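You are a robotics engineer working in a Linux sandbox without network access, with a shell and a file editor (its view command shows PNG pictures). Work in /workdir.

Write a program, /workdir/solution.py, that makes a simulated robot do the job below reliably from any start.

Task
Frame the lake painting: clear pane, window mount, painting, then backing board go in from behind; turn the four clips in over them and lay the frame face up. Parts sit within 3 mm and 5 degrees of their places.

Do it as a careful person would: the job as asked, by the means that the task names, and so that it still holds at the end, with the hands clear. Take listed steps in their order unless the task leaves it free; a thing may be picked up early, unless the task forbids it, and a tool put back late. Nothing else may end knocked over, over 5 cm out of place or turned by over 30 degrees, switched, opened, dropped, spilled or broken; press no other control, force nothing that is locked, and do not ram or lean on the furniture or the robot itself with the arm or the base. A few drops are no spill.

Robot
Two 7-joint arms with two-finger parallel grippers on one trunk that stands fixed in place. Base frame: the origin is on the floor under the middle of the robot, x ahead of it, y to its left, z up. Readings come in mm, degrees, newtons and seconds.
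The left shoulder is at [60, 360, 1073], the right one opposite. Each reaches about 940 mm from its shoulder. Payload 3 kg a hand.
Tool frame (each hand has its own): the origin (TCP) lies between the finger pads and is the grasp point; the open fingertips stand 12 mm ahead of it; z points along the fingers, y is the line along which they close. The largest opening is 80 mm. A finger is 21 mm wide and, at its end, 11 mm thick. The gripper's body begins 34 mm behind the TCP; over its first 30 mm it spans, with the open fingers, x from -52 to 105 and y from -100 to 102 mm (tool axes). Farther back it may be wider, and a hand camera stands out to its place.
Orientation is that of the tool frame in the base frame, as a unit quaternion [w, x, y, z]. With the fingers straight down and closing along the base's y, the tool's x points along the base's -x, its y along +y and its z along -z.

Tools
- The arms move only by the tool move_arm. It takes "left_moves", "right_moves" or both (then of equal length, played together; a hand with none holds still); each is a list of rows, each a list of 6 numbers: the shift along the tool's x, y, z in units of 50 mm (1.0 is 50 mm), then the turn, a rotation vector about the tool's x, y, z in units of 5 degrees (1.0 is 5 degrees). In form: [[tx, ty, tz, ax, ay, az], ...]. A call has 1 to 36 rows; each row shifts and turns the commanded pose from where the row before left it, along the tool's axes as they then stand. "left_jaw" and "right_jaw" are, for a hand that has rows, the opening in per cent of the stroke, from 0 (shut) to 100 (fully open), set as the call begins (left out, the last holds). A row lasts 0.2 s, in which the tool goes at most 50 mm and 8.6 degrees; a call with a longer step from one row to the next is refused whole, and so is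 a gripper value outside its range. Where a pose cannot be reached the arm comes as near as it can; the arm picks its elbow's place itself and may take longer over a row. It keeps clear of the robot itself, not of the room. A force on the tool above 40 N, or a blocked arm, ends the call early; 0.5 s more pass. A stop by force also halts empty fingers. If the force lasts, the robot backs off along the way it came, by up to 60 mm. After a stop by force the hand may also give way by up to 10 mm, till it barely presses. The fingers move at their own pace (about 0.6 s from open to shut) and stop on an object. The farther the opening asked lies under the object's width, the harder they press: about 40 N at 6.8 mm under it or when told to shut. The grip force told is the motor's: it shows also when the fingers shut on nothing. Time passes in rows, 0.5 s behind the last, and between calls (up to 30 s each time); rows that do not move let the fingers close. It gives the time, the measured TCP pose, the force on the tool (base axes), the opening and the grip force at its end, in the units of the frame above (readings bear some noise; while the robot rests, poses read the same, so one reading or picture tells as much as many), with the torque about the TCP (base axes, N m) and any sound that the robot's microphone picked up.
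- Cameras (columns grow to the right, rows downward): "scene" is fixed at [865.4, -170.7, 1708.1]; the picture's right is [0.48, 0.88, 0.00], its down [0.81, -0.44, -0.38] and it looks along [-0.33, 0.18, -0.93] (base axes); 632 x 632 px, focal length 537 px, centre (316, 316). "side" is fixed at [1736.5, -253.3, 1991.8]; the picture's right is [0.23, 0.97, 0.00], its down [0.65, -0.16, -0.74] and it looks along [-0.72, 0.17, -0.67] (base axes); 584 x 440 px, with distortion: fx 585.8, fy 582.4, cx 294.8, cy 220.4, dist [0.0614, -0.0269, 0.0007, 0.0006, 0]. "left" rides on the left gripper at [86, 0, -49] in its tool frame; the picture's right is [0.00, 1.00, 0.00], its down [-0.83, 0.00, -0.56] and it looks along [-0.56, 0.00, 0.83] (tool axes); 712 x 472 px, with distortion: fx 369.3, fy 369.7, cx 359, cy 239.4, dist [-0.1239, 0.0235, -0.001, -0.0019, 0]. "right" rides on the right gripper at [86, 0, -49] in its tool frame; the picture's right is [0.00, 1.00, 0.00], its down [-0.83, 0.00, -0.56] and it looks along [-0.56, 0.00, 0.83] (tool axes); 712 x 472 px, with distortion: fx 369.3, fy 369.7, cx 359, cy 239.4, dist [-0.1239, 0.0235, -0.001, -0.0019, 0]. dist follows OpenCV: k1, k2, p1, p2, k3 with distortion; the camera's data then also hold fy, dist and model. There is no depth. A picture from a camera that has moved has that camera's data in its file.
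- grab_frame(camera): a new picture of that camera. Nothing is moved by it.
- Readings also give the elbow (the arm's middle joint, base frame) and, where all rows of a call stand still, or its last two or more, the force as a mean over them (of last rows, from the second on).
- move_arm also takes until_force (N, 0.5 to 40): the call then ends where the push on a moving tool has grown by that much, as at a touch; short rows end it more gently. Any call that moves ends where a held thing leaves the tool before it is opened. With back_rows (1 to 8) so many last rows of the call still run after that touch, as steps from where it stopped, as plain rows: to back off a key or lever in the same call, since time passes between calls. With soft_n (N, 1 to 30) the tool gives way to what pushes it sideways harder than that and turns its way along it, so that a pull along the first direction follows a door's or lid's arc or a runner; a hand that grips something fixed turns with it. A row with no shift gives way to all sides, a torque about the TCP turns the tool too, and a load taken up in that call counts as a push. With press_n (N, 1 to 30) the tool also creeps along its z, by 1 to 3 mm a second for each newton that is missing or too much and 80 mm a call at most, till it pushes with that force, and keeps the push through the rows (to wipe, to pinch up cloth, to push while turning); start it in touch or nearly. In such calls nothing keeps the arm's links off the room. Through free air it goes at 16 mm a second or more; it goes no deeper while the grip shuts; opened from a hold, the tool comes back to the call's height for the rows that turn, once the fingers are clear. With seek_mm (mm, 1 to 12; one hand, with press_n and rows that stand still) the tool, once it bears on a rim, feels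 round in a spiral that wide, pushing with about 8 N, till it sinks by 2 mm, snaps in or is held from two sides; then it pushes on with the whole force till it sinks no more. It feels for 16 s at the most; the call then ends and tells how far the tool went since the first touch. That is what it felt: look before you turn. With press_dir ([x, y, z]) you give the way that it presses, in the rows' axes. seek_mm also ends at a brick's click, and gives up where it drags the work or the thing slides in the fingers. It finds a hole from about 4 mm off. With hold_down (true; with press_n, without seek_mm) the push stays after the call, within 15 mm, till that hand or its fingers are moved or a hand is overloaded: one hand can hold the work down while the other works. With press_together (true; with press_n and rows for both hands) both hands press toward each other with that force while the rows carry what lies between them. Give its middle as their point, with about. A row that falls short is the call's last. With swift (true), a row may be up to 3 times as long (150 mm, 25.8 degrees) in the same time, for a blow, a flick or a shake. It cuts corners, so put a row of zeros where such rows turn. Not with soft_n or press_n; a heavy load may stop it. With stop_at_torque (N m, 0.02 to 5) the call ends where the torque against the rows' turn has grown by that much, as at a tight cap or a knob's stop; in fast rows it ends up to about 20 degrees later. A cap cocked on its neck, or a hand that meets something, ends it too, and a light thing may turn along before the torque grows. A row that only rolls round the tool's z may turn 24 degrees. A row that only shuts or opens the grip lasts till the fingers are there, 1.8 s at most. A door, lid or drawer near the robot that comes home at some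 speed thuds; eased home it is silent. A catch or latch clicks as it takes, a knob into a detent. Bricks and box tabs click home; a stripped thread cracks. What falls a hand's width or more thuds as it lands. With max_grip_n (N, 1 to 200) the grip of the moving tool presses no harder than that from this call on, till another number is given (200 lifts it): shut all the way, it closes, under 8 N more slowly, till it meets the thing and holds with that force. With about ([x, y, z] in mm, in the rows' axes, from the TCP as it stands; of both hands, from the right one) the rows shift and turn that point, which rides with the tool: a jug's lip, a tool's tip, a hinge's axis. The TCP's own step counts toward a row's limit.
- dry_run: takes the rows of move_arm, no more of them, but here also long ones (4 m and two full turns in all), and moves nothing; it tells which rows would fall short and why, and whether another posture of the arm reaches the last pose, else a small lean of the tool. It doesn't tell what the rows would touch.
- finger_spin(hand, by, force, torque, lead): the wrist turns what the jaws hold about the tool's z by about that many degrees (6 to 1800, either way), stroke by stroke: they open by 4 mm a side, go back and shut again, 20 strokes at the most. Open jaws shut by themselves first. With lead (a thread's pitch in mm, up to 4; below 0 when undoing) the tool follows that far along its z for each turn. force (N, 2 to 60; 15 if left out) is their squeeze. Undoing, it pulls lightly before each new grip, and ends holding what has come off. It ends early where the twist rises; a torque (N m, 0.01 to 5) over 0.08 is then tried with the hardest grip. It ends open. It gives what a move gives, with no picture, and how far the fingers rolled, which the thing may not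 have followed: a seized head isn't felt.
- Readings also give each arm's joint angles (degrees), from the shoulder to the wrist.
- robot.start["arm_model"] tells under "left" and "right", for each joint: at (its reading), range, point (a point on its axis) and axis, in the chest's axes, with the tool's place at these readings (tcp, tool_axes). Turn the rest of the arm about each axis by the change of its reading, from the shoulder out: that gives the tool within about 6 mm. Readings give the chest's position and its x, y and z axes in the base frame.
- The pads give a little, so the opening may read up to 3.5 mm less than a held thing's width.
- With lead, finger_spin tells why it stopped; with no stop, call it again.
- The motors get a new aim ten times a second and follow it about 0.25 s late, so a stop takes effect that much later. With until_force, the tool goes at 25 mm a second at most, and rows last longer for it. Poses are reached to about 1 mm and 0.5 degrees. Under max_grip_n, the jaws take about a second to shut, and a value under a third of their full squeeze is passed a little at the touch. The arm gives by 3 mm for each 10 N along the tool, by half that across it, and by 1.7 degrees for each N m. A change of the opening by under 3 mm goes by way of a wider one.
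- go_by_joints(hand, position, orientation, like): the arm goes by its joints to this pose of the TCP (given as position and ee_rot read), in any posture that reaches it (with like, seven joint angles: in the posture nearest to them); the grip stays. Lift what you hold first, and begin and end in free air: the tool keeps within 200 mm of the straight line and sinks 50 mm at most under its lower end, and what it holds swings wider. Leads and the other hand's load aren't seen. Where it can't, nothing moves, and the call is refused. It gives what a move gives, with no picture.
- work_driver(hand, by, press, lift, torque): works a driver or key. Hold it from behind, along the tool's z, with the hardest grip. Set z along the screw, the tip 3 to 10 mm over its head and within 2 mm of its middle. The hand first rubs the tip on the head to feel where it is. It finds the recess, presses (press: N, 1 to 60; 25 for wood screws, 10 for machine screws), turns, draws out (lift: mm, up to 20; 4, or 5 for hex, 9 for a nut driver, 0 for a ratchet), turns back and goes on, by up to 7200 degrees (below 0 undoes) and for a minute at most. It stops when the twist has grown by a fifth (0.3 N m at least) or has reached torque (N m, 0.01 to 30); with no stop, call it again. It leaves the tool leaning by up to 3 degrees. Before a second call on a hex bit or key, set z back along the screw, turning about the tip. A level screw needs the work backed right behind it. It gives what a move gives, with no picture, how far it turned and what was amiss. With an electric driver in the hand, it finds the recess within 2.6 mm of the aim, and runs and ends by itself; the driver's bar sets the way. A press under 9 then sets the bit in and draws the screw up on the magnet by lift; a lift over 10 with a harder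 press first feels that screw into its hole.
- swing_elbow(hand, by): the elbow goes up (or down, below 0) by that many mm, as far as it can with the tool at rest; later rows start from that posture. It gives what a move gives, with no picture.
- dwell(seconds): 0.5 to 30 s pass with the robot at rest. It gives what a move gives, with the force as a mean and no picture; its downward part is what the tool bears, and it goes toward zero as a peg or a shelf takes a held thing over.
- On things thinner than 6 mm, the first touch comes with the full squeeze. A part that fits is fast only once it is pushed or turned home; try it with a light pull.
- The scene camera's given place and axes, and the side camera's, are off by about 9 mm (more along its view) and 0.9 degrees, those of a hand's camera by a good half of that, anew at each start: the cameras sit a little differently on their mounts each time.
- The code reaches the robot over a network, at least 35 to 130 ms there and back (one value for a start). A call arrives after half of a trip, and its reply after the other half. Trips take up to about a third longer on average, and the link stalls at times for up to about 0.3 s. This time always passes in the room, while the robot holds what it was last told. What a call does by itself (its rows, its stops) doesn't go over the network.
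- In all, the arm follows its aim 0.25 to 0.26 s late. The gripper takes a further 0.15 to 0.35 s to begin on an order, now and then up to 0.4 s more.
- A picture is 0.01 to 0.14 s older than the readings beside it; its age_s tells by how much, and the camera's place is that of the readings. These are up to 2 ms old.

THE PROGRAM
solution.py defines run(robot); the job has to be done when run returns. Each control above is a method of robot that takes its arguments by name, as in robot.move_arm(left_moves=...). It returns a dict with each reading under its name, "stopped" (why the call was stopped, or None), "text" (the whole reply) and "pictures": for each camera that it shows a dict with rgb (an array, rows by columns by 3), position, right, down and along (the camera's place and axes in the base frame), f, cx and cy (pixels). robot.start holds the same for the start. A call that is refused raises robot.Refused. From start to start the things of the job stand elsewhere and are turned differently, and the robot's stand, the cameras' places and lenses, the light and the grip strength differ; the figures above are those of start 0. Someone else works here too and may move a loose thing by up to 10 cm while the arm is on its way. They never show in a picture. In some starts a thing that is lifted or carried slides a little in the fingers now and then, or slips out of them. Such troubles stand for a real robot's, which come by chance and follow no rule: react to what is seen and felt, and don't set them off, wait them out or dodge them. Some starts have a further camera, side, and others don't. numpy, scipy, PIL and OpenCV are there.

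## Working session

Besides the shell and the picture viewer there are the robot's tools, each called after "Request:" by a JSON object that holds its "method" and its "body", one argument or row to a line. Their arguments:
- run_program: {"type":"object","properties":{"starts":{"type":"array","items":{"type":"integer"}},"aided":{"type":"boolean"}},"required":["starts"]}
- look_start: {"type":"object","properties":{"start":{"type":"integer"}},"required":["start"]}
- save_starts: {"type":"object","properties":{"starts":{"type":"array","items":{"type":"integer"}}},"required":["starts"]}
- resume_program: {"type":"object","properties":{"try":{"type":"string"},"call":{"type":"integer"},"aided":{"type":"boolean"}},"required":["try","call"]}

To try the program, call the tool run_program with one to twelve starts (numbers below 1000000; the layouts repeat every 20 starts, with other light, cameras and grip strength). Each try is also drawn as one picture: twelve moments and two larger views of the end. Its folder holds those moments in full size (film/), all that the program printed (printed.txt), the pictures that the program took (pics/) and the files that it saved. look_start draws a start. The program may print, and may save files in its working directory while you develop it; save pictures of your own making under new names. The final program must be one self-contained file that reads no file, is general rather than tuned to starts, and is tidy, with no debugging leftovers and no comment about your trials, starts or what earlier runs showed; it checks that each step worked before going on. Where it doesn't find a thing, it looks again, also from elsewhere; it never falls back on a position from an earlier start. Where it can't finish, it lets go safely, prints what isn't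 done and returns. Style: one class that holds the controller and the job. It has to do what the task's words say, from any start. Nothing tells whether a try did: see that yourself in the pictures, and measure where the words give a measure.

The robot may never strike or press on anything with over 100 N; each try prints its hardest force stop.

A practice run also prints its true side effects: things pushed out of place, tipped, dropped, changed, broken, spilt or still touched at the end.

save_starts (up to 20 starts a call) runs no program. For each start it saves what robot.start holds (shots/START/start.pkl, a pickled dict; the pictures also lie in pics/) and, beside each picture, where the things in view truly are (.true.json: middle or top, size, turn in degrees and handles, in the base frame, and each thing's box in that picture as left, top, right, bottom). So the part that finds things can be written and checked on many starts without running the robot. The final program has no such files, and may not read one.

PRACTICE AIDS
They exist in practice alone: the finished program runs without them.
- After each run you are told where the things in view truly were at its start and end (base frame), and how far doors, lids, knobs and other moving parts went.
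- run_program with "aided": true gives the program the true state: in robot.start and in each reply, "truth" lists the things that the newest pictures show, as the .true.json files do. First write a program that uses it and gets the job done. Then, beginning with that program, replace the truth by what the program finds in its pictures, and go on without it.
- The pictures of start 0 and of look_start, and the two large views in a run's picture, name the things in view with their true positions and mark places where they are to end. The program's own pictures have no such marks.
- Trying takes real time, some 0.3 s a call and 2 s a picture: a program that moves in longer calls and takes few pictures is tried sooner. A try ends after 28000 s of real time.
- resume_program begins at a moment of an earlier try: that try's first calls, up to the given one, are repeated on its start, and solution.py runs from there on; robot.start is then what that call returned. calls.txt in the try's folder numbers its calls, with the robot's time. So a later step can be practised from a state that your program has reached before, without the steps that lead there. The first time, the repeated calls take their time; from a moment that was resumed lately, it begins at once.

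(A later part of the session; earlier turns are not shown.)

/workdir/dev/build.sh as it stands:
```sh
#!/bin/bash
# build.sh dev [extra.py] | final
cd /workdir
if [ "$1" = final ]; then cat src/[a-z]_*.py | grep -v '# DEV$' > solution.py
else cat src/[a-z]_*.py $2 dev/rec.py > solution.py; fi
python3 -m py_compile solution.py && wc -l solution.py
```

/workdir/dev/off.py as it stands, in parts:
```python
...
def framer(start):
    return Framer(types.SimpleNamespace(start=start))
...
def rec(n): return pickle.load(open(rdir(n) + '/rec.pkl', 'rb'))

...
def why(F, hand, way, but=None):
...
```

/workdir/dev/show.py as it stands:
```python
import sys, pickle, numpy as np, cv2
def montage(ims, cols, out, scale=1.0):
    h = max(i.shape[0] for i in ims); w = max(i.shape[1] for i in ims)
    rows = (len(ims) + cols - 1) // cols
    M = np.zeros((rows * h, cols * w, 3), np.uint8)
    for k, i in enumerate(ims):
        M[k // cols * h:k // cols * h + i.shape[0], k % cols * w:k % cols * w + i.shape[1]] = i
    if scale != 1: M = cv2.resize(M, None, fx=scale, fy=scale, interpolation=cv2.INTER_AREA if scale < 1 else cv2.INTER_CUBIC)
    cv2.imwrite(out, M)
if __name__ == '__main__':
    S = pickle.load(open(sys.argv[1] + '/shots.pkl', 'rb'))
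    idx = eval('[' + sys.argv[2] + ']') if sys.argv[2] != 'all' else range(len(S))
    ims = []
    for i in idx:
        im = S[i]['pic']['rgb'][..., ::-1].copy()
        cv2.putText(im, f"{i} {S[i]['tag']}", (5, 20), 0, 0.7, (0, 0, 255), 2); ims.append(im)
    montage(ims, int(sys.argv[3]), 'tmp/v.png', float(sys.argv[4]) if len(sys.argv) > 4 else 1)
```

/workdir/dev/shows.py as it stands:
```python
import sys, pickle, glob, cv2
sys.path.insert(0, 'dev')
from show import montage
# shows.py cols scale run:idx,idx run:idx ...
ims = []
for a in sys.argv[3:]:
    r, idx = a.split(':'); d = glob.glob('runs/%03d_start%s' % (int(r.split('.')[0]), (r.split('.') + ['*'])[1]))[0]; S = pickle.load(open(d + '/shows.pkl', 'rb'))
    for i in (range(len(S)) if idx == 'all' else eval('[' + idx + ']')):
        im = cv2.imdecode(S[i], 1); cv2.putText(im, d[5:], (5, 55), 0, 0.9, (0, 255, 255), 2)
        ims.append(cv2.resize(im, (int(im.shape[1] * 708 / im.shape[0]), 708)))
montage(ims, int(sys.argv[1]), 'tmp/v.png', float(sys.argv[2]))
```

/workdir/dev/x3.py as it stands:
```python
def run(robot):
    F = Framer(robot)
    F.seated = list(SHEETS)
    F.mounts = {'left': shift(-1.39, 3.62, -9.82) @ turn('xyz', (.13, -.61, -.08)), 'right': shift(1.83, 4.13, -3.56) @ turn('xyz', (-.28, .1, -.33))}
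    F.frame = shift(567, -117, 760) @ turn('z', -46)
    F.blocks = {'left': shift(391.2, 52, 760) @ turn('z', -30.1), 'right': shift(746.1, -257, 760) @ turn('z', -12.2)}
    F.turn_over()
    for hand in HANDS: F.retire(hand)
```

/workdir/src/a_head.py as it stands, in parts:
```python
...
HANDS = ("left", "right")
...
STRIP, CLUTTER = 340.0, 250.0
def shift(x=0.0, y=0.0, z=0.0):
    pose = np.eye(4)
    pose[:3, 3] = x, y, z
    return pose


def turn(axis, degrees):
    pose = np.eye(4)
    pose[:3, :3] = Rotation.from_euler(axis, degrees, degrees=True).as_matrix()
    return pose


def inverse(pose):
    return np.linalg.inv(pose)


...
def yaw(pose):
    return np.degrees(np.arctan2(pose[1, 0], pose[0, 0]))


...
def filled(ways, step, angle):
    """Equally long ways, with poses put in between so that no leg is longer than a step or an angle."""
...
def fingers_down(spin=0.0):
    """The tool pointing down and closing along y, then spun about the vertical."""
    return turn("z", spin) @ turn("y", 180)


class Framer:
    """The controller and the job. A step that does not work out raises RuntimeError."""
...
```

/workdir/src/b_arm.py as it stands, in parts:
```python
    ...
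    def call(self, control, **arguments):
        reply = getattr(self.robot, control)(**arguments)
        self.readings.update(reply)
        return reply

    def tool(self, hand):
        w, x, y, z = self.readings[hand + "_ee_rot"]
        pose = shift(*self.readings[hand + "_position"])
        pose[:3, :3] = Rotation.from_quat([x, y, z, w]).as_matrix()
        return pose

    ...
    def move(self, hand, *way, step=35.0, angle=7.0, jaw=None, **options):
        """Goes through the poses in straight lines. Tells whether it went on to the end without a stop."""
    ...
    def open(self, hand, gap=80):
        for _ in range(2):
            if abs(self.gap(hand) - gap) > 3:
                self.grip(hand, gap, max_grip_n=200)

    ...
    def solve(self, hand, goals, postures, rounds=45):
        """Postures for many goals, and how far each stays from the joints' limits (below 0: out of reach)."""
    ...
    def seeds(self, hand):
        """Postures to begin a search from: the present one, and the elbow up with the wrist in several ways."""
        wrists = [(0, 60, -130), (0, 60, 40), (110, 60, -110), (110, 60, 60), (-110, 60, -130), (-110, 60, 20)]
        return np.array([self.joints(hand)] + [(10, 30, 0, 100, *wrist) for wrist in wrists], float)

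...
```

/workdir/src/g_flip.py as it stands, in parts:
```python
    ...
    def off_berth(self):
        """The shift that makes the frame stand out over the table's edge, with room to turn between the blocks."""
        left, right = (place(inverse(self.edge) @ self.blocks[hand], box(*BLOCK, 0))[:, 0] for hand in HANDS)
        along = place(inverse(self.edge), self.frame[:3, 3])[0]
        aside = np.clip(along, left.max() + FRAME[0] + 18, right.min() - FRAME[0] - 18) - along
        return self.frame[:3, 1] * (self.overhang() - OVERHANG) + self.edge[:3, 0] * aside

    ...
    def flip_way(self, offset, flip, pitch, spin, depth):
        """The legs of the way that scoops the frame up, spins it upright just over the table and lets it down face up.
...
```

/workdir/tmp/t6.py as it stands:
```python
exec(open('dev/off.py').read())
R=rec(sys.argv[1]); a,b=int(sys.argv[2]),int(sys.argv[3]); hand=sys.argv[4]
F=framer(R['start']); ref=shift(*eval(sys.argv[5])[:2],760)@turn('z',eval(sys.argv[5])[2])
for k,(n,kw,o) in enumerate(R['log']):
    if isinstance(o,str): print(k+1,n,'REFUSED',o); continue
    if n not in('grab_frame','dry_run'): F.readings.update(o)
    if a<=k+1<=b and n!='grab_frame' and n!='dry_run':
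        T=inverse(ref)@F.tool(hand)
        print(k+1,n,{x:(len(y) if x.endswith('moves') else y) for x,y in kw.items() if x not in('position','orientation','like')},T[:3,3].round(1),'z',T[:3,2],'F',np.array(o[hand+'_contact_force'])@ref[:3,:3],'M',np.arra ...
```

Request:
{"method": "run_program", "body": {
  "starts": [66,67,68,69,70,72,78,81,83,91]
}}

```text
start 66: the program ran to its end; ended at 697 s after 396 calls; force stops 0; side effects: none; picture: runs/022_start66/film.png
truly, at the start (base frame, mm): picture frame middle [568.0, -26.0, 769.0], turned -41.0 degrees; clear pane middle [436.0, 178.0, 829.0], turned -78.0 degrees; window mount middle [764.0, -238.0, 829.0], turned -23.0 degrees; lake painting middle [479.0, 188.0, 829.0], turned -78.0 degrees; backing board middle [781.0, -197.0, 829.0], turned -23.0 degrees; kitchen scale tare button middle [544.0, 254.0, 779.0], slid to -0.0 (shut 0.0, open 2.0); sponge middle [622.0, 236.0, 776.0]; kitchen scale middle [566.0, 354.0, 769.0], turned -45.0 degrees; eraser middle [704.0, 166.0, 766.0], turned -20.0 degrees; slotted block middle [454.0, 182.0, 771.0], turned -78.0 degrees; water mister middle [693.0, 538.0, 872.0], turned -105.0 degrees; slotted block middle [771.0, -221.0, 771.0], turned -23.0 degrees; right frame clip middle [647.0, -89.0, 782.0], turned to 0.0 degrees (shut 0.0, open 90.0); front frame clip middle [614.0, 33.0, 782.0], turned to 0.0 degrees (shut 0.0, open 90.0); back frame clip middle [522.0, -86.0, 782.0], turned to 0.0 degrees (shut 0.0, open 90.0); left frame clip middle [489.0, 36.0, 782.0], turned to 0.0 degrees (shut 0.0, open 90.0)
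truly, at the end (base frame, mm): picture frame middle [570.0, -23.0, 779.0], turned 136.0 degrees; clear pane middle [570.0, -22.0, 778.0], turned 136.0 degrees; window mount middle [571.0, -23.0, 776.0], turned 136.0 degrees; lake painting middle [570.0, -22.0, 774.0], turned 136.0 degrees; backing board middle [570.0, -22.0, 771.0], turned 136.0 degrees; water mister middle [693.0, 538.0, 872.0], turned -105.0 degrees; kitchen scale middle [566.0, 354.0, 769.0], turned -45.0 degrees; kitchen scale tare button middle [544.0, 254.0, 779.0], slid to -0.0 (shut 0.0, open 2.0)
truly, parts that move: kitchen scale tare button slides from 0 (shut) to 2 (open) mm: -0 at the start, -0 to -0 on the way, -0 at the end; right frame clip turns from 0 (shut) to 90 (open) degrees: 0 at the start, 0 to 88.9 on the way, 88.9 at the end; front frame clip turns from 0 (shut) to 90 (open) degrees: 0 at the start, 0 to 90 on the way, 90 at the end; back frame clip turns from 0 (shut) to 90 (open) degrees: 0 at the start, 0 to 90 on the way, 88.6 at the end; left frame clip turns from 0 (shut) to 90 (open) degrees: 0 at the start, 0 to 89.9 on the way, 89.9 at the end
The painting is framed.

start 67: the program ran to its end; ended at 674 s after 390 calls; force stops 0; side effects: none; picture: runs/022_start67/film.png
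truly, at the start (base frame, mm): 
truly, at the end (base frame, mm): picture frame middle [537.0, -7.0, 779.0], turned 135.0 degrees; clear pane middle [538.0, -6.0, 778.0], turned 135.0 degrees; window mount middle [538.0, -6.0, 776.0], turned 135.0 degrees; lake painting middle [537.0, -6.0, 774.0], turned 135.0 degrees; backing board middle [538.0, -6.0, 771.0], turned 135.0 degrees; water mister middle [658.0, 573.0, 872.0], turned -105.0 degrees; kitchen scale middle [530.0, 389.0, 769.0], turned -45.0 degrees; kitchen scale tare button middle [508.0, 289.0, 779.0], slid to -0.0 (shut 0.0, open 2.0)
truly, parts that move: back frame clip turns from 0 (shut) to 90 (open) degrees: 0 at the start, 0 to 89.9 on the way, 89.6 at the end; left frame clip turns from 0 (shut) to 90 (open) degrees: 0 at the start, 0 to 89.6 on the way, 89.6 at the end; front frame clip turns from 0 (shut) to 90 (open) degrees: 0 at the start, 0 to 89.6 on the way, 89.6 at the end; right frame clip turns from 0 (shut) to 90 (open) degrees: 0 at the start, 0 to 89.9 on the way, 89.9 at the end; kitchen scale tare button slides from 0 (shut) to 2 (open) mm: -0 at the start, -0 to -0 on the way, -0 at the end
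The painting is framed.

start 68: the program ran to its end; ended at 447 s after 259 calls; force stops 0; side effects: none; picture: runs/022_start68/film.png
truly, at the start (base frame, mm): 
truly, at the end (base frame, mm): picture frame middle [536.0, -55.0, 769.0], turned -47.0 degrees; clear pane middle [536.0, -54.0, 769.0], turned -47.0 degrees; window mount middle [536.0, -54.0, 771.0], turned -47.0 degrees; lake painting middle [536.0, -54.0, 773.0], turned -47.0 degrees; backing board middle [531.0, -66.0, 783.0], turned -40.0 degrees; back frame clip middle [484.0, -109.0, 782.0], turned to 0.5 degrees (shut 0.0, open 90.0); front frame clip middle [587.0, 0.0, 782.0], turned to 0.0 degrees (shut 0.0, open 90.0); right frame clip middle [608.0, -125.0, 782.0], turned to 0.0 degrees (shut 0.0, open 90.0); left frame clip middle [464.0, 16.0, 782.0], turned to 0.0 degrees (shut 0.0, open 90.0); eraser middle [668.0, 131.0, 766.0], turned -20.0 degrees; steel ruler middle [721.0, 0.0, 761.0], turned -43.0 degrees; sponge middle [586.0, 201.0, 776.0]; pencil middle [768.0, 18.0, 763.0], turned -48.0 degrees; kitchen scale tare button middle [508.0, 219.0, 779.0], slid to -0.0 (shut 0.0, open 2.0); slotted block middle [737.0, -220.0, 771.0], turned -14.0 degrees; watercolour paper sheet middle [845.0, 68.0, 760.0]
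truly, parts that move: back frame clip turns from 0 (shut) to 90 (open) degrees: 0 at the start, 0 to 0.5 on the way, 0.5 at the end; left frame clip turns from 0 (shut) to 90 (open) degrees: 0 at the start, 0 to 0 on the way, 0 at the end; front frame clip turns from 0 (shut) to 90 (open) degrees: 0 at the start, 0 to 0 on the way, 0 at the end; right frame clip turns from 0 (shut) to 90 (open) degrees: 0 at the start, 0 to 0 on the way, 0 at the end; kitchen scale tare button slides from 0 (shut) to 2 (open) mm: -0 at the start, -0 to -0 on the way, -0 at the end; water mister trigger turns from 0 (shut) to 20 (open) degrees: -0 at the start, -0 to -0 on the way, -0 at the end
Stopped: the backing board does not go into the rebate.
Not done: the backing board is not in the frame; the clips are not all turned in; the frame does not lie face up.

start 69: the program ran to its end; ended at 705 s after 398 calls; force stops 0; side effects: none; picture: runs/022_start69/film.png
truly, at the start (base frame, mm): picture frame middle [610.0, -67.0, 769.0], turned -48.0 degrees; clear pane middle [459.0, 89.0, 829.0], turned -14.0 degrees; window mount middle [796.0, -322.0, 829.0], turned -41.0 degrees; lake painting middle [469.0, 132.0, 829.0], turned -14.0 degrees; backing board middle [825.0, -289.0, 829.0], turned -41.0 degrees; kitchen scale tare button middle [614.0, 183.0, 779.0], slid to -0.0 (shut 0.0, open 2.0); sponge middle [692.0, 165.0, 776.0]; front frame clip middle [662.0, -13.0, 782.0], turned to 0.0 degrees (shut 0.0, open 90.0); left frame clip middle [539.0, 4.0, 782.0], turned to 0.0 degrees (shut 0.0, open 90.0); eraser middle [774.0, 96.0, 766.0], turned -20.0 degrees; kitchen scale middle [636.0, 283.0, 769.0], turned -45.0 degrees; slotted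 block middle [463.0, 107.0, 771.0], turned -14.0 degrees; back frame clip middle [557.0, -121.0, 782.0], turned to 0.0 degrees (shut 0.0, open 90.0); right frame clip middle [680.0, -138.0, 782.0], turned to 0.0 degrees (shut 0.0, open 90.0); steel ruler middle [827.0, -35.0, 761.0], turned -43.0 degrees; pencil middle [874.0, -18.0, 763.0], turned -48.0 degrees
truly, at the end (base frame, mm): picture frame middle [621.0, -61.0, 779.0], turned 138.0 degrees; clear pane middle [621.0, -60.0, 778.0], turned 138.0 degrees; window mount middle [621.0, -61.0, 776.0], turned 138.0 degrees; lake painting middle [621.0, -62.0, 774.0], turned 138.0 degrees; backing board middle [621.0, -62.0, 771.0], turned 138.0 degrees; water mister middle [763.0, 467.0, 872.0], turned -105.0 degrees
truly, parts that move: kitchen scale tare button slides from 0 (shut) to 2 (open) mm: -0 at the start, -0 to -0 on the way, -0 at the end; front frame clip turns from 0 (shut) to 90 (open) degrees: 0 at the start, 0 to 90 on the way, 89.5 at the end; left frame clip turns from 0 (shut) to 90 (open) degrees: 0 at the start, 0 to 90 on the way, 90 at the end; back frame clip turns from 0 (shut) to 90 (open) degrees: 0 at the start, 0 to 90 on the way, 90 at the end; right frame clip turns from 0 (shut) to 90 (open) degrees: 0 at the start, 0 to 90 on the way, 89.9 at the end
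The painting is framed.

start 70: the program ran to its end; ended at 716 s after 407 calls; force stops 0; side effects: none; picture: runs/022_start70/film.png
truly, at the start (base frame, mm): picture frame middle [682.0, -8.0, 769.0], turned -47.0 degrees; clear pane middle [532.0, 174.0, 829.0], turned -52.0 degrees; window mount middle [803.0, -289.0, 829.0], turned -43.0 degrees; lake painting middle [566.0, 201.0, 829.0], turned -52.0 degrees; backing board middle [833.0, -257.0, 829.0], turned -43.0 degrees; slotted block middle [546.0, 185.0, 771.0], turned -52.0 degrees; left frame clip middle [610.0, 62.0, 782.0], turned to 0.0 degrees (shut 0.0, open 90.0); kitchen scale tare button middle [650.0, 219.0, 779.0], slid to -0.0 (shut 0.0, open 2.0); sponge middle [728.0, 201.0, 776.0]; kitchen scale middle [672.0, 318.0, 769.0], turned -45.0 degrees; front frame clip middle [734.0, 47.0, 782.0], turned to 0.0 degrees (shut 0.0, open 90.0); back frame clip middle [630.0, -63.0, 782.0], turned to 0.0 degrees (shut 0.0, open 90.0); eraser middle [810.0, 131.0, 766.0], turned -20.0 degrees; right frame clip middle [754.0, -78.0, 782.0], turned to 0.0 degrees (shut 0.0, open 90.0)
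truly, at the end (base frame, mm): picture frame middle [653.0, -42.0, 779.0], turned 135.0 degrees; clear pane middle [654.0, -42.0, 778.0], turned 135.0 degrees; window mount middle [654.0, -42.0, 776.0], turned 135.0 degrees; lake painting middle [653.0, -41.0, 774.0], turned 135.0 degrees; backing board middle [654.0, -42.0, 771.0], turned 135.0 degrees; water mister middle [799.0, 502.0, 872.0], turned -105.0 degrees
truly, parts that move: left frame clip turns from 0 (shut) to 90 (open) degrees: 0 at the start, 0 to 89.7 on the way, 89.7 at the end; kitchen scale tare button slides from 0 (shut) to 2 (open) mm: -0 at the start, -0 to -0 on the way, -0 at the end; front frame clip turns from 0 (shut) to 90 (open) degrees: 0 at the start, 0 to 90 on the way, 89.8 at the end; back frame clip turns from 0 (shut) to 90 (open) degrees: 0 at the start, 0 to 89.9 on the way, 89.7 at the end; right frame clip turns from 0 (shut) to 90 (open) degrees: 0 at the start, 0 to 89.7 on the way, 89.7 at the end
The painting is framed.

start 72: the program ran to its end; ended at 693 s after 405 calls; force stops 0; side effects: none; picture: runs/022_start72/film.png
truly, at the start (base frame, mm): 
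truly, at the end (base frame, mm): picture frame middle [664.0, -60.0, 779.0], turned 135.0 degrees; clear pane middle [665.0, -59.0, 778.0], turned 135.0 degrees; window mount middle [665.0, -59.0, 776.0], turned 135.0 degrees; lake painting middle [665.0, -59.0, 774.0], turned 135.0 degrees; backing board middle [664.0, -58.0, 771.0], turned 135.0 degrees; water mister trigger middle [807.0, 532.0, 940.0], turned to -0.0 degrees (shut 0.0, open 20.0); water mister middle [799.0, 502.0, 872.0], turned -105.0 degrees
truly, parts that move: back frame clip turns from 0 (shut) to 90 (open) degrees: 0 at the start, 0 to 90 on the way, 89.9 at the end; left frame clip turns from 0 (shut) to 90 (open) degrees: 0 at the start, 0 to 89.6 on the way, 89.6 at the end; front frame clip turns from 0 (shut) to 90 (open) degrees: 0 at the start, 0 to 89.7 on the way, 89.7 at the end; right frame clip turns from 0 (shut) to 90 (open) degrees: 0 at the start, 0 to 90 on the way, 90 at the end; kitchen scale tare button slides from 0 (shut) to 2 (open) mm: -0 at the start, -0 to -0 on the way, -0 at the end; water mister trigger turns from 0 (shut) to 20 (open) degrees: -0 at the start, -0 to -0 on the way, -0 at the end
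The painting is framed.

start 78: the program ran to its end; ended at 692 s after 382 calls; force stops 0; side effects: none; picture: runs/022_start78/film.png
truly, at the start (base frame, mm): picture frame middle [604.0, -106.0, 769.0], turned -43.0 degrees; clear pane middle [424.0, 143.0, 829.0], turned -38.0 degrees; window mount middle [731.0, -295.0, 829.0], turned -55.0 degrees; lake painting middle [451.0, 178.0, 829.0], turned -38.0 degrees; backing board middle [767.0, -269.0, 829.0], turned -55.0 degrees; kitchen scale tare button middle [544.0, 183.0, 779.0], slid to -0.0 (shut 0.0, open 2.0); sponge middle [622.0, 165.0, 776.0]; left frame clip middle [528.0, -40.0, 782.0], turned to 0.0 degrees (shut 0.0, open 90.0); slotted block middle [436.0, 158.0, 771.0], turned -38.0 degrees; eraser middle [704.0, 96.0, 766.0], turned -20.0 degrees; front frame clip middle [653.0, -48.0, 782.0], turned to 0.0 degrees (shut 0.0, open 90.0); kitchen scale middle [566.0, 283.0, 769.0], turned -45.0 degrees; back frame clip middle [556.0, -163.0, 782.0], turned to 0.0 degrees (shut 0.0, open 90.0); steel ruler middle [757.0, -35.0, 761.0], turned -43.0 degrees; pencil middle [803.0, -18.0, 763.0], turned -48.0 degrees; right frame clip middle [680.0, -172.0, 782.0], turned to 0.0 degrees (shut 0.0, open 90.0)
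truly, at the end (base frame, mm): picture frame middle [592.0, -117.0, 779.0], turned 136.0 degrees; clear pane middle [594.0, -117.0, 778.0], turned 136.0 degrees; window mount middle [593.0, -117.0, 776.0], turned 136.0 degrees; lake painting middle [593.0, -116.0, 774.0], turned 136.0 degrees; backing board middle [594.0, -117.0, 771.0], turned 136.0 degrees; water mister trigger middle [701.0, 497.0, 940.0], turned to -0.0 degrees (shut 0.0, open 20.0); water mister middle [693.0, 467.0, 872.0], turned -105.0 degrees; kitchen scale middle [566.0, 283.0, 769.0], turned -45.0 degrees
truly, parts that move: kitchen scale tare button slides from 0 (shut) to 2 (open) mm: -0 at the start, -0 to -0 on the way, -0 at the end; left frame clip turns from 0 (shut) to 90 (open) degrees: 0 at the start, 0 to 90 on the way, 90 at the end; front frame clip turns from 0 (shut) to 90 (open) degrees: 0 at the start, 0 to 90 on the way, 90 at the end; back frame clip turns from 0 (shut) to 90 (open) degrees: 0 at the start, 0 to 90 on the way, 89.6 at the end; right frame clip turns from 0 (shut) to 90 (open) degrees: 0 at the start, 0 to 89.8 on the way, 89.7 at the end; water mister trigger turns from 0 (shut) to 20 (open) degrees: -0 at the start, -0 to -0 on the way, -0 at the end
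The painting is framed.

start 81: the program ran to its end; ended at 909 s after 535 calls; force stops 0; side effects: none; picture: runs/022_start81/film.png
truly, at the start (base frame, mm): 
truly, at the end (base frame, mm): picture frame middle [668.0, 6.0, 769.0], turned -89.0 degrees; clear pane middle [669.0, 6.0, 769.0], turned -89.0 degrees; window mount middle [669.0, 7.0, 771.0], turned -89.0 degrees; lake painting middle [669.0, 6.0, 773.0], turned -89.0 degrees; backing board middle [669.0, 7.0, 776.0], turned -89.0 degrees; back frame clip middle [598.0, 5.0, 782.0], turned to 85.3 degrees (shut 0.0, open 90.0); right frame clip middle [670.0, -90.0, 782.0], turned to 90.0 degrees (shut 0.0, open 90.0); left frame clip middle [667.0, 103.0, 782.0], turned to 89.3 degrees (shut 0.0, open 90.0); front frame clip middle [739.0, 8.0, 782.0], turned to 89.8 degrees (shut 0.0, open 90.0); slotted block middle [737.0, -241.0, 771.0], turned -54.0 degrees; slotted block middle [755.0, 255.0, 771.0], turned -94.0 degrees; steel ruler middle [910.0, -60.0, 761.0], turned -89.0 degrees; pencil middle [955.0, -81.0, 763.0], turned -93.0 degrees; eraser middle [965.0, 70.0, 766.0], turned -65.0 degrees; kitchen scale tare button middle [914.0, 245.0, 779.0], slid to -0.0 (shut 0.0, open 2.0)
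truly, parts that move: back frame clip turns from 0 (shut) to 90 (open) degrees: 0 at the start, 0 to 89.9 on the way, 85.3 at the end; left frame clip turns from 0 (shut) to 90 (open) degrees: 0 at the start, 0 to 89.3 on the way, 89.3 at the end; front frame clip turns from 0 (shut) to 90 (open) degrees: 0 at the start, 0 to 89.9 on the way, 89.8 at the end; right frame clip turns from 0 (shut) to 90 (open) degrees: 0 at the start, 0 to 90 on the way, 90 at the end; kitchen scale tare button slides from 0 (shut) to 2 (open) mm: -0 at the start, -0 to -0 on the way, -0 at the end; paper tin lid turns from 0 (shut) to 150 (open) degrees: -0 at the start, -0 to -0 on the way, -0 at the end
Stopped: the frame does not come to lie face up.
Not done: the frame does not lie face up.

start 83: the program ran to its end; ended at 694 s after 393 calls; force stops 0; side effects: none; picture: runs/022_start83/film.png
truly, at the start (base frame, mm): picture frame middle [577.0, -64.0, 769.0], turned -39.0 degrees; clear pane middle [416.0, 91.0, 829.0], turned -40.0 degrees; window mount middle [739.0, -246.0, 829.0], turned -42.0 degrees; lake painting middle [444.0, 125.0, 829.0], turned -40.0 degrees; backing board middle [768.0, -213.0, 829.0], turned -42.0 degrees; kitchen scale tare button middle [544.0, 183.0, 779.0], slid to -0.0 (shut 0.0, open 2.0); kitchen scale middle [566.0, 283.0, 769.0], turned -45.0 degrees; slotted block middle [428.0, 105.0, 771.0], turned -40.0 degrees; sponge middle [622.0, 165.0, 776.0]; back frame clip middle [533.0, -125.0, 782.0], turned to 0.0 degrees (shut 0.0, open 90.0); right frame clip middle [658.0, -124.0, 782.0], turned to 0.0 degrees (shut 0.0, open 90.0); left frame clip middle [496.0, -4.0, 782.0], turned to 0.0 degrees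 (shut 0.0, open 90.0); slotted block middle [752.0, -232.0, 771.0], turned -42.0 degrees; front frame clip middle [621.0, -3.0, 782.0], turned to 0.0 degrees (shut 0.0, open 90.0); eraser middle [704.0, 96.0, 766.0], turned -20.0 degrees; water mister middle [693.0, 467.0, 872.0], turned -105.0 degrees
truly, at the end (base frame, mm): picture frame middle [557.0, -81.0, 779.0], turned 135.0 degrees; clear pane middle [558.0, -80.0, 778.0], turned 135.0 degrees; window mount middle [558.0, -80.0, 776.0], turned 135.0 degrees; lake painting middle [558.0, -80.0, 774.0], turned 135.0 degrees; backing board middle [558.0, -80.0, 771.0], turned 135.0 degrees; water mister middle [693.0, 467.0, 872.0], turned -105.0 degrees; kitchen scale middle [566.0, 283.0, 769.0], turned -45.0 degrees
truly, parts that move: kitchen scale tare button slides from 0 (shut) to 2 (open) mm: -0 at the start, -0 to -0 on the way, -0 at the end; back frame clip turns from 0 (shut) to 90 (open) degrees: 0 at the start, 0 to 90 on the way, 88.9 at the end; right frame clip turns from 0 (shut) to 90 (open) degrees: 0 at the start, 0 to 90 on the way, 90 at the end; left frame clip turns from 0 (shut) to 90 (open) degrees: 0 at the start, 0 to 90 on the way, 90 at the end; front frame clip turns from 0 (shut) to 90 (open) degrees: 0 at the start, 0 to 90 on the way, 89.7 at the end; water mister trigger turns from 0 (shut) to 20 (open) degrees: -0 at the start, -0 to -0 on the way, -0 at the end
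The painting is framed.

start 91: the program ran to its end; ended at 676 s after 404 calls; force stops 0; side effects: none; picture: runs/022_start91/film.png
truly, at the start (base frame, mm): picture frame middle [514.0, -45.0, 769.0], turned -38.0 degrees; clear pane middle [382.0, 168.0, 829.0], turned -48.0 degrees; window mount middle [692.0, -247.0, 829.0], turned -59.0 degrees; lake painting middle [415.0, 197.0, 829.0], turned -48.0 degrees; backing board middle [730.0, -224.0, 829.0], turned -59.0 degrees; kitchen scale tare button middle [508.0, 219.0, 779.0], slid to -0.0 (shut 0.0, open 2.0); sponge middle [586.0, 201.0, 776.0]; kitchen scale middle [530.0, 318.0, 769.0], turned -45.0 degrees; eraser middle [668.0, 131.0, 766.0], turned -20.0 degrees; slotted block middle [396.0, 180.0, 771.0], turned -48.0 degrees; front frame clip middle [558.0, 16.0, 782.0], turned to 0.0 degrees (shut 0.0, open 90.0); left frame clip middle [433.0, 14.0, 782.0], turned to 0.0 degrees (shut 0.0, open 90.0); water mister middle [657.0, 502.0, 872.0], turned -105.0 degrees; steel ruler middle [721.0, 0.0, 761.0], turned -43.0 degrees; pencil middle [768.0, 18.0, 763.0], turned -48.0 degrees; right frame clip middle [596.0, -104.0, 782.0], turned to 0.0 degrees (shut 0.0, open 90.0)
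truly, at the end (base frame, mm): picture frame middle [523.0, -46.0, 779.0], turned 134.0 degrees; clear pane middle [523.0, -44.0, 778.0], turned 134.0 degrees; window mount middle [524.0, -45.0, 776.0], turned 134.0 degrees; lake painting middle [524.0, -45.0, 774.0], turned 134.0 degrees; backing board middle [524.0, -45.0, 771.0], turned 134.0 degrees; water mister middle [657.0, 502.0, 872.0], turned -105.0 degrees; kitchen scale middle [530.0, 318.0, 769.0], turned -45.0 degrees
truly, parts that move: kitchen scale tare button slides from 0 (shut) to 2 (open) mm: -0 at the start, -0 to -0 on the way, -0 at the end; front frame clip turns from 0 (shut) to 90 (open) degrees: 0 at the start, 0 to 90 on the way, 89.5 at the end; left frame clip turns from 0 (shut) to 90 (open) degrees: 0 at the start, 0 to 89.8 on the way, 89.8 at the end; right frame clip turns from 0 (shut) to 90 (open) degrees: 0 at the start, 0 to 89.6 on the way, 89.6 at the end; back frame clip turns from 0 (shut) to 90 (open) degrees: 0 at the start, 0 to 89.5 on the way, 89 at the end; water mister trigger turns from 0 (shut) to 20 (open) degrees: -0 at the start, -0 to -0 on the way, -0 at the end
The painting is framed.
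```

```bash
cd /workdir; python3 dev/sumry.py 022; grep -h "via\|no route" runs/022_*/notes.txt | cut -c1-120 | head -30; grep "picked backing" -A40 runs/022_start68/notes.txt | grep -v "reach\|stop move" | cut -c1-120 | head -30; grep "\] edge" -A200 runs/022_start81/notes.txt | grep -v "reach\|clip\|blue" | cut -c1-120 | tail -42 | head -26
```

```text
022_start66 |l25 1.8 f-0.1 |r17 1.6 f-0.3 |l25 1.5 f-0.7 |r25 2.7 S(-1 -4 3° 1.00) f-1.9 flip l(-20,180,22,-180,140) landed 7.93 low 20.70
022_start67 |l25 1.2 f0.6 |r17 1.4 f0.2 |l25 1.3 S(-0 -4 -0° 0.78) f-3.1 |r25 2.3 f-1.1 flip l(-20,180,22,-180,140) landed 2.93 low 22.20
022_start68 P-0.9 |l25 1.2 f0.7 |r17 1.2 f0.3 |l25 1.5 f0.3 |r25 2.5 RuntimeError: the backing board does not go into the rebate
022_start69 P-0.9 |l25 1.3 f0.1 |r17 1.5 S(1 -5 3° 1.00) f-0.6 |l25 1.2 f0.1 |r25 2.4 CAUGHT0/27 S(7 -29 3° 0.97) f-2.2 flip l(-20,180,22,-180,140) landed 4.63 low 20.80
022_start70 P-0.7 |l25 1.6 f-0.3 |r17 1.7 f-0.8 |l25 1.3 f-0.8 |r25 2.6 f-1.4 flip l(-20,180,22,-180,140) landed 2.73 low 21.70
022_start72 |l25 1.4 f-0.4 |r17 1.4 S(-1 -2 -2° 1.00) f0.1 |l25 1.5 CAUGHT5/21 S(1 -8 12° 0.78) f1.9 |rt1325 2.7 f-0.9 flip l(-20,180,22,-180,140) landed 0.13 low 22.60
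022_start78 |l25 1.6 f-0.1 |r17 1.6 f0.2 |l25 1.4 f-0.6 |r25 2.2 f-0.9 flip l(-20,180,30,-180,140) landed 5.83 low 22.90
022_start81 |lt1317 1.5 f0.1 |rt-1317 1.0 f-0.0 |lt1325 1.4 f-0.7 |rt-1325 2.2 f-0.2 flip r(20,180,40,180,140) flip l(20,180,40,180,140) flip r(20,180,40,180,140) flip l(-20,0,40,-180,140) RuntimeError: the frame does not come to lie face up
022_start83 |l25 1.7 f-0.8 |r17 1.3 f-0.3 |l25 1.2 S(0 -4 -0° 0.84) f-3.7 |r25 2.4 f-0.9 flip l(-20,180,30,-180,140) landed 6.03 low 22.90
022_start91 |l25 1.5 f-0.2 |r17 1.1 f-1.5 |l25 1.1 f0.2 |r25 2.4 f-1.5 flip l(20,180,30,-180,140) landed 4.03 low 23.20
[67 t=91] via left 10 357.40
[73 t=102] via left 10 813.59
[87 t=137] via right 10 717.06
[110 t=177] via left 10 232.72
[116 t=186] via left 10 712.98
[132 t=228] via left 10 485.43
[148 t=258] via left 10 507.99
[150 t=261] via right 10 117.53
[157 t=272] via right 10 255.66
[163 t=282] via right 10 534.20
[179 t=319] via right 10 658.45
[203 t=359] via left 10 167.18
[214 t=376] via left 10 717.69
[251 t=454] via right 10 194.88
[313 t=556] via left 10 639.22
[330 t=584] via left 10 574.39
[389 t=686] via left 10 173.59
[73 t=96] via left 10 649.15
[107 t=166] via left 10 133.99
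[119 t=184] via left 10 674.43
[136 t=226] via left 10 447.31
[154 t=255] via left 10 440.83
[156 t=260] via right 10 167.58
[167 t=277] via right 10 614.85
[202 t=348] via left 10 139.78
[214 t=366] via left 10 670.71
[294 t=510] via left 10 680.65
[310 t=537] via left 10 580.04
[326 t=564] via left 10 549.46
[383 t=663] via left 10 157.08
[228 t=389] picked backing board right (34, 0, 180, 25.0) 2.50 26.00
[229 t=390] lifted 2.50
[235 t=415] observe [  0 180 230] 0.00 0.00
[238 t=418] sheet [ 0.75 -0.28] 0.28 0.94 36 0.95 #33
[238 t=418] frame left [541.48 -50.19 778.01] -46.59 11 0.00 #34
[241 t=422] sheet [ 0.9  -0.42] 0.35 0.96 36 0.97 #35
[241 t=422] frame left [541.39 -50.09 777.96] -46.69 12 0.00 #36
[244 t=425] sheet [ 1.06 -0.43] 0.33 0.93 35 0.95 #37
[244 t=425] frame left [541.47 -50.17 777.96] -46.65 11 0.00 #38
[247 t=428] sheet [ 0.7  -0.31] 0.29 0.94 36 0.95 #39
[247 t=428] frame left [541.4  -50.1  777.99] -46.68 10 0.00 #40
[250 t=432] sheet [ 0.86 -0.29] 0.30 0.99 38 1.00 #41
[250 t=432] frame left [541.45 -50.15 777.94] -46.59 10 0.00 #42
[253 t=435] sheet [ 0.94 -0.38] 0.29 0.94 36 0.95 #43
[253 t=435] frame left [541.41 -50.12 777.95] -46.73 12 0.00 #44
[254 t=437] Traceback (most recent call last):
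  File "solution.py", line 1338, in run
    self.insert(name)
    ~~~~~~~~~~~^^^^^^
  File "solution.py", line 1067, in insert
    if self.convey(hand, [sheet @ hold for sheet in carry]) and self.set_foot(hand, hold, name):
                                                                ~~~~~~~~~~~~~^^^^^^^^^^^^^^^^^^
  File "solution.py", line 1017, in set_foot
    raise RuntimeError(f"the {name} does not go into the rebate")
RuntimeError: the backing board does not go into the rebate

[371 t=640] frame left [668.14   7.27 778.26] -92.80 53 0.98 #46
[374 t=642] frame left [667.97   7.16 778.09] -92.82 53 0.98 #47
[376 t=646] via right 10 676.91
[381 t=657] flip right (20, 180, 40, 180, 140) 27.95
[384 t=660] check (np.float64(2.4652674296501633), np.float64(0.3068914099523132)) 0.82 #48
[387 t=668] frame gripped 0.00 31.80 [-0.3, 0.4, -0.2]
[389 t=675] via right 32 311.42
[395 t=684] frame right [690.31   6.59 778.09] -91.39 48 0.96 #49
[398 t=686] frame right [690.39   6.63 778.34] -91.46 47 0.98 #50
[411 t=704] fin left (0, 0, 0) 3.30
[418 t=712] frame left [667.05   6.5  778.25] -91.44 51 0.98 #51
[424 t=725] flip left (20, 180, 40, 180, 140) 28.94
[427 t=728] check (np.float64(3.1488910653279185), np.float64(0.5368991880983306)) 0.76 #52
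[430 t=736] frame gripped 0.00 29.90 [-0.2, 0.2, 0.2]
[432 t=743] via left 32 1260.01
[440 t=757] frame left [689.79   6.18 778.2 ] -90.06 47 0.96 #53
[443 t=760] frame left [689.79   5.91 778.14] -90.08 50 0.98 #54
[453 t=776] fin left (0, 0, 0) 3.40
[460 t=784] frame left [667.1    5.84 778.29] -90.10 49 0.96 #55
[466 t=796] flip right (20, 180, 40, 180, 140) 28.91
[469 t=799] check (np.float64(4.941639944396257), np.float64(0.4334247170305076)) 0.91 #56
[473 t=808] frame gripped 0.00 33.20 [-0.4, -0.3, 0.2]
[475 t=815] via right 20 647.83
[482 t=824] frame right [685.86   6.86 778.02] -88.97 47 0.96 #57
[485 t=827] frame right [685.78   6.81 778.24] -88.98 47 0.98 #58
[492 t=839] fin left (0, 0, 0) 3.00
```

```bash
cd /workdir && python3 dev/shows.py 2 0.55 22.68:34,31 && python3 tmp/t6.py 22.81 381 389 right '(668,7.2,-92.8)' | cut -c1-200; python3 tmp/t6.py 20.58 357 362 left '(560,-150,-43)' | cut -c1-200
```

```text
382 move_arm {'right_moves': 5, 'right_jaw': 62.5} [  20.4 -107.4   43.1] z [ 0.01  0.77 -0.64] F [ 0.12 -0.39 -1.7 ] M [-0.02  0.04 -0.04] 50.4 {} 
383 dwell {'seconds': 0.5} [  20.2 -107.6   43.3] z [ 0.01  0.77 -0.64] F [0.59 0.13 0.8 ] M [-0.01 -0.03 -0.04] 50.4 {} 
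385 move_arm {'right_moves': 11, 'until_force': 4} [ 20.1 -67.2   9.3] z [-0.    0.76 -0.65] F [-0.27 -0.61  0.1 ] M [0.01 0.01 0.02] 50.4 {} 
386 move_arm {'right_moves': 16} [ 19.9 -33.  110.4] z [-0.    0.77 -0.64] F [-0.3  -0.01  0.5 ] M [ 0.   -0.04 -0.01] 50.4 {} 
387 move_arm {'right_moves': 1, 'right_jaw': 0.0} [ 19.9 -33.1 110.2] z [-0.    0.77 -0.64] F [-0.38 -0.32 -0.2 ] M [-0.01  0.01  0.02] 0.0 {} 
388 move_arm {'right_moves': 1, 'right_jaw': 62.5, 'max_grip_n': 200} [ 19.9 -33.1 110.2] z [-0.    0.77 -0.64] F [ 0.29  0.21 -0.8 ] M [ 0.03  0.01 -0.02] 50.1 {} 
389 move_arm {'right_moves': 24} [  19.8 -107.5   42.9] z [ 0.    0.76 -0.65] F [-0.18 -0.41  0.9 ] M [-0.03  0.01 -0.02] 50.1 {} 
357 move_arm {'left_moves': 1, 'left_jaw': 62.5, 'max_grip_n': 200} [ -22.4 -129.8   43.2] z [-0.    0.77 -0.64] F [-0.36 -0.06 -0.1 ] M [-0.01  0.01  0.  ] 50.0 {} 
358 dwell {'seconds': 0.5} [ -22.4 -129.8   43.2] z [-0.    0.77 -0.64] F [ 0.13 -0.29  0.6 ] M [ 0.01 -0.01 -0.01] 50.0 {} 
360 move_arm {'left_moves': 11, 'until_force': 4} [-22.7 -89.1   8.6] z [-0.    0.77 -0.64] F [-0.07 -0.07  0.4 ] M [ 0.01 -0.02  0.01] 50.0 {} 
361 move_arm {'left_moves': 16} [-23.  -55.4 111.1] z [-0.01  0.77 -0.64] F [ 0.22  0.2  -1.8 ] M [ 0.01 -0.03 -0.04] 50.0 {} 
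362 move_arm {'left_moves': 1, 'left_jaw': 0.0} [-23.1 -55.7 111.1] z [-0.01  0.77 -0.64] F [ 0.69 -0.45  0.4 ] M [ 0.13  0.18 -0.13] 17.3 {} 
```

View /workdir/tmp/v.png

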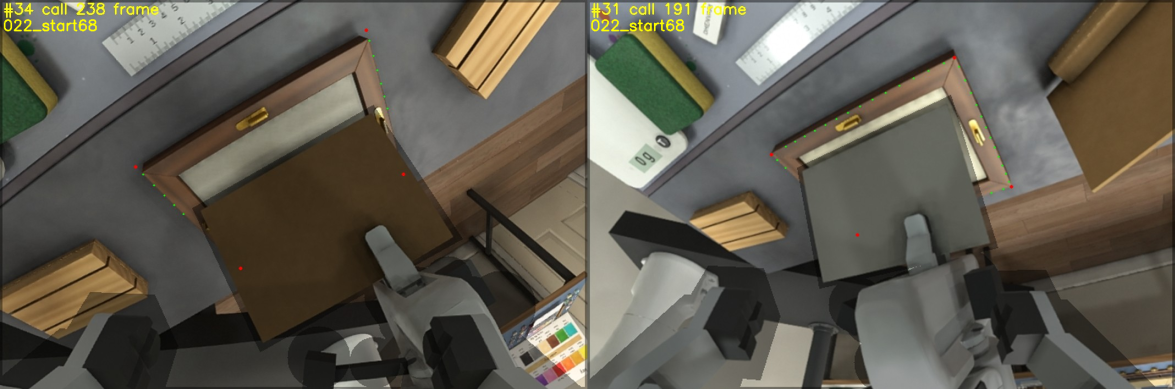

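```bash
cd /workdir && cat > dev/x_scoop.py <<'EOF'


def run(robot):
    F = Framer(robot)
    F.frame = shift(668.0, 7.2, 760) @ turn("z", -92.8)
    F.edge = F.frame @ shift(y=-85.4 + 28)
    scoop = F.flip_way(20, 180, 40, 180, 140)[0]
    for pose in filled([scoop[1:]], 9, 5)[0][1:]:
        F.move("right", pose, step=8)
        f = F.call("dwell", seconds=1.0)
        T = inverse(F.frame) @ F.tool("right")
        print(T[:3, 3].round(1), (np.array(f["right_contact_force"]) @ F.frame[:3, :3]).round(1), (np.array(f["right_torque"]) @ F.frame[:3, :3]).round(2))
        robot.grab_frame(camera="right")
        robot.grab_frame(camera="scene")
EOF
sed -i 's/^def run(robot):\n    Framer/&/' dev/x_scoop.py; python3 - <<'EOF'
s=open('/workdir/dev/x_scoop.py').read().replace("    F = Framer(robot)\n","    Framer.arm_model = lambda s, h: None\n    F = Framer(robot)\n")
open('/workdir/dev/x_scoop.py','w').write(s)
EOF
dev/build.sh dev dev/x_scoop.py; sed -n 384,387p runs/022_start81/calls.txt | cut -c1-200
```

```text
1432 solution.py
384 660.0 s grab_frame
385 662.8 s move_arm
386 666.6 s move_arm
387 668.1 s move_arm
```

Request:
{"method": "resume_program", "body": {
  "try": "022_start81",
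  "call": 385
}}

```text
start 81: the program ran to its end; ended at 706 s after 64 calls; force stops 0; side effects: none; picture: runs/023_start81/film.png
truly, at the start (base frame, mm): 
truly, at the end (base frame, mm): picture frame middle [684.0, 7.0, 769.0], turned -92.0 degrees; clear pane middle [684.0, 6.0, 769.0], turned -92.0 degrees; window mount middle [685.0, 7.0, 771.0], turned -92.0 degrees; lake painting middle [685.0, 7.0, 773.0], turned -92.0 degrees; backing board middle [685.0, 7.0, 776.0], turned -92.0 degrees; back frame clip middle [614.0, 10.0, 782.0], turned to 88.6 degrees (shut 0.0, open 90.0); right frame clip middle [681.0, -89.0, 782.0], turned to 89.9 degrees (shut 0.0, open 90.0); front frame clip middle [755.0, 5.0, 782.0], turned to 90.0 degrees (shut 0.0, open 90.0); left frame clip middle [688.0, 103.0, 782.0], turned to 89.5 degrees (shut 0.0, open 90.0); slotted block middle [738.0, -241.0, 771.0], turned -54.0 degrees; steel ruler middle [910.0, -60.0, 761.0], turned -89.0 degrees; slotted block middle [755.0, 255.0, 771.0], turned -95.0 degrees; pencil middle [955.0, -81.0, 763.0], turned -93.0 degrees; eraser middle [965.0, 70.0, 766.0], turned -65.0 degrees; sponge middle [956.0, 177.0, 776.0]; kitchen scale tare button middle [914.0, 245.0, 779.0], slid to -0.0 (shut 0.0, open 2.0)
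truly, parts that move: back frame clip turns from 0 (shut) to 90 (open) degrees: 0 at the start, 0 to 90 on the way, 88.6 at the end; left frame clip turns from 0 (shut) to 90 (open) degrees: 0 at the start, 0 to 89.5 on the way, 89.5 at the end; front frame clip turns from 0 (shut) to 90 (open) degrees: 0 at the start, 0 to 90 on the way, 90 at the end; right frame clip turns from 0 (shut) to 90 (open) degrees: 0 at the start, 0 to 89.9 on the way, 89.9 at the end; kitchen scale tare button slides from 0 (shut) to 2 (open) mm: -0 at the start, -0 to -0 on the way, -0 at the end
[ 19.7 -62.2  13.8] [ 0.2  0.  -0.5] [ 0.01 -0.02  0.02]
[ 20.  -63.3  20.4] [ 1.2 -0.9 -1.4] [ 0.04 -0.03  0.01]
[ 20.1 -63.2  27.6] [ 0.2 -0.7 -1.1] [ 0.01 -0.03 -0.01]
[ 20.4 -62.6  35.1] [ 0.8  0.2 -0.8] [ 0.01 -0.02 -0.03]
[ 20.4 -63.   41.5] [-0.1  0.5  0.1] [-0.02 -0.   -0.02]
[ 20.2 -61.2  49.5] [ 0.5 -0.4  0. ] [-0.04  0.01 -0.02]
[ 19.4 -60.   56.1] [ 0.2 -0.5 -0.5] [ 0.01 -0.02  0.01]
[ 20.3 -58.4  62.9] [ 0.1 -0.1  1. ] [ 0.   -0.01 -0.03]
[ 19.6 -56.4  68.7] [0.2 0.1 0.3] [-0.02  0.03  0.01]
[ 20.4 -54.2  75.9] [-0.1 -0.   0.6] [ 0.02 -0.01  0.04]
[ 20.  -51.3  82. ] [ 0.  -0.4 -0.5] [-0.03 -0.01 -0.03]
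[ 19.4 -48.4  87.8] [ 0.7 -0.2 -0.1] [-0.01  0.01 -0.01]
[ 20.4 -44.5  94.8] [0.3 0.3 0.3] [-0.02 -0.   -0.02]
[ 19.4 -41.  100.2] [-0.2  0.1 -0.1] [-0.01  0.01  0.03]
[ 20.3 -37.9 104.9] [-0.1 -0.7  0.2] [0.01 0.01 0.01]
[ 19.7 -32.3 111.9] [0.7 0.1 0. ] [0.01 0.   0.  ]
```

```bash
cd /workdir && cat > tmp/t16.py <<'EOF'
exec(open('dev/off.py').read())
VERBOSE=False
L=pickle.load(open('tmp/layouts.pkl','rb')); L[4]['edge']=[0,-170,yaw(L[4]['frame'])+2]
def scene(n):
    l=L[n]; F=framer(pickle.load(open(l['run']+'/rec.pkl','rb'))['start'])
    F.frame,F.blocks,F.slots,F.table=l['frame'],l['blocks'],{},760; F.beyond=F.frame@shift(y=STRIP)
    F.edge=F.frame@shift(y=l['edge'][1])@turn('z',l['edge'][2]-yaw(F.frame))
    for h in HANDS:
        x,y,_=F.arms[h]['points'][0]; spot=shift(x,y,1130)@turn('z',22*np.sign(y))@shift(430)@fingers_down(0)
        F.readings[h+'_joint angles']=F.solve(h,spot[None],F.seeds(h)[0])[0][0]
    F.frame=shift(*F.off_berth())@F.frame
    return F
if __name__=='__main__' and len(sys.argv)>2:
  F=scene(int(sys.argv[1])); print(F.arms['left']['low'],F.arms['left']['high'])
  for opt in eval(sys.argv[3]):
    scoop,rear,swing,land,leave,_=F.flip_way(*opt); print(opt)
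    why(F,sys.argv[2],[shift(*F.frame[:3, :3] @ (0, -15, 85))@scoop[0],*scoop[:2], scoop[-1], rear[-1], *swing[3:-3:3], land[0], land[5], land[-1], leave[-1]],'frame')
EOF
python3 tmp/t16.py 1 right '[(20,0,22,-180,140),(20,0,22,180,140)]' | sort -u -k1,9 | cut -c1-170; python3 tmp/t16.py 18 left '[(-20,180,22,-180,140)]' | sort -u -k1,9| cut -c1-170;  python3 tmp/t16.py 3 left '[(-20,180,22,-180,140)]' | sort -u -k1,9| cut -c1-170
```

```text
(20, 0, 22, -180, 140)
(20, 0, 22, 180, 140)
[-164.  -99. -164.    6. -164.  -33. -209.] [164.  99. 164. 174. 164. 179. 119.]
right [  29   22   20  134 -119   59   62] dies 26/38 spare 2 clear 193 ball 38 193 q [ 36  51  -9  62   8  68 117]
right [  34   21   15  134 -119   58   63] dies 26/38 spare 3 clear 193 ball 38 193 q [ 37  51 -11  62   9  68 116]
right [  54   21   -6  133 -116   52   66] dies 28/38 spare 1 clear 126 ball 7 126 q [ 66  47 -38  98  18  18 118]
right [ 121   83  -62  120  123   -7 -113] dies 4/38 spare 1 clear 30 ball 35 77 q [ 115   98  -58  108  125   -5 -104]
right [-56 -85 100 138 -42 -16  42] dies 4/38 spare 2 clear 77 ball 35 77 q [-64 -97 109 128 -27 -17  40]
right [116  70 -55 133  64 -20 -61] dies 32/38 spare 1 clear 15 ball 21 15 q [ 80  69 -36 101  70 -32  89]
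(-20, 180, 22, -180, 140)
[-164.  -99. -164.    6. -164.  -33. -209.] [164.  99. 164. 174. 164. 179. 119.]
left [ 81  83 -27  27 -33 105  26] dies 0/38 spare 1 clear 5 ball 7 150 q [ 81  83 -27  27 -33 105  26]
(-20, 180, 22, -180, 140)
[-164.  -99. -164.    6. -164.  -33. -209.] [164.  99. 164. 174. 164. 179. 119.]
left [ 65  74  24  43 -74 116  41] 
left [ 68  72  14  43 -66 113  40] 
left [ 69  72  13  43 -65 113  40] 
left [ 74  71   1  44 -55 109  39] 
left [ 83  72 -21  46 -35 103  34] dies 0/38 spare 27 clear -4 ball 7 149 q [ 83  72 -21  46 -36 103  34]
```

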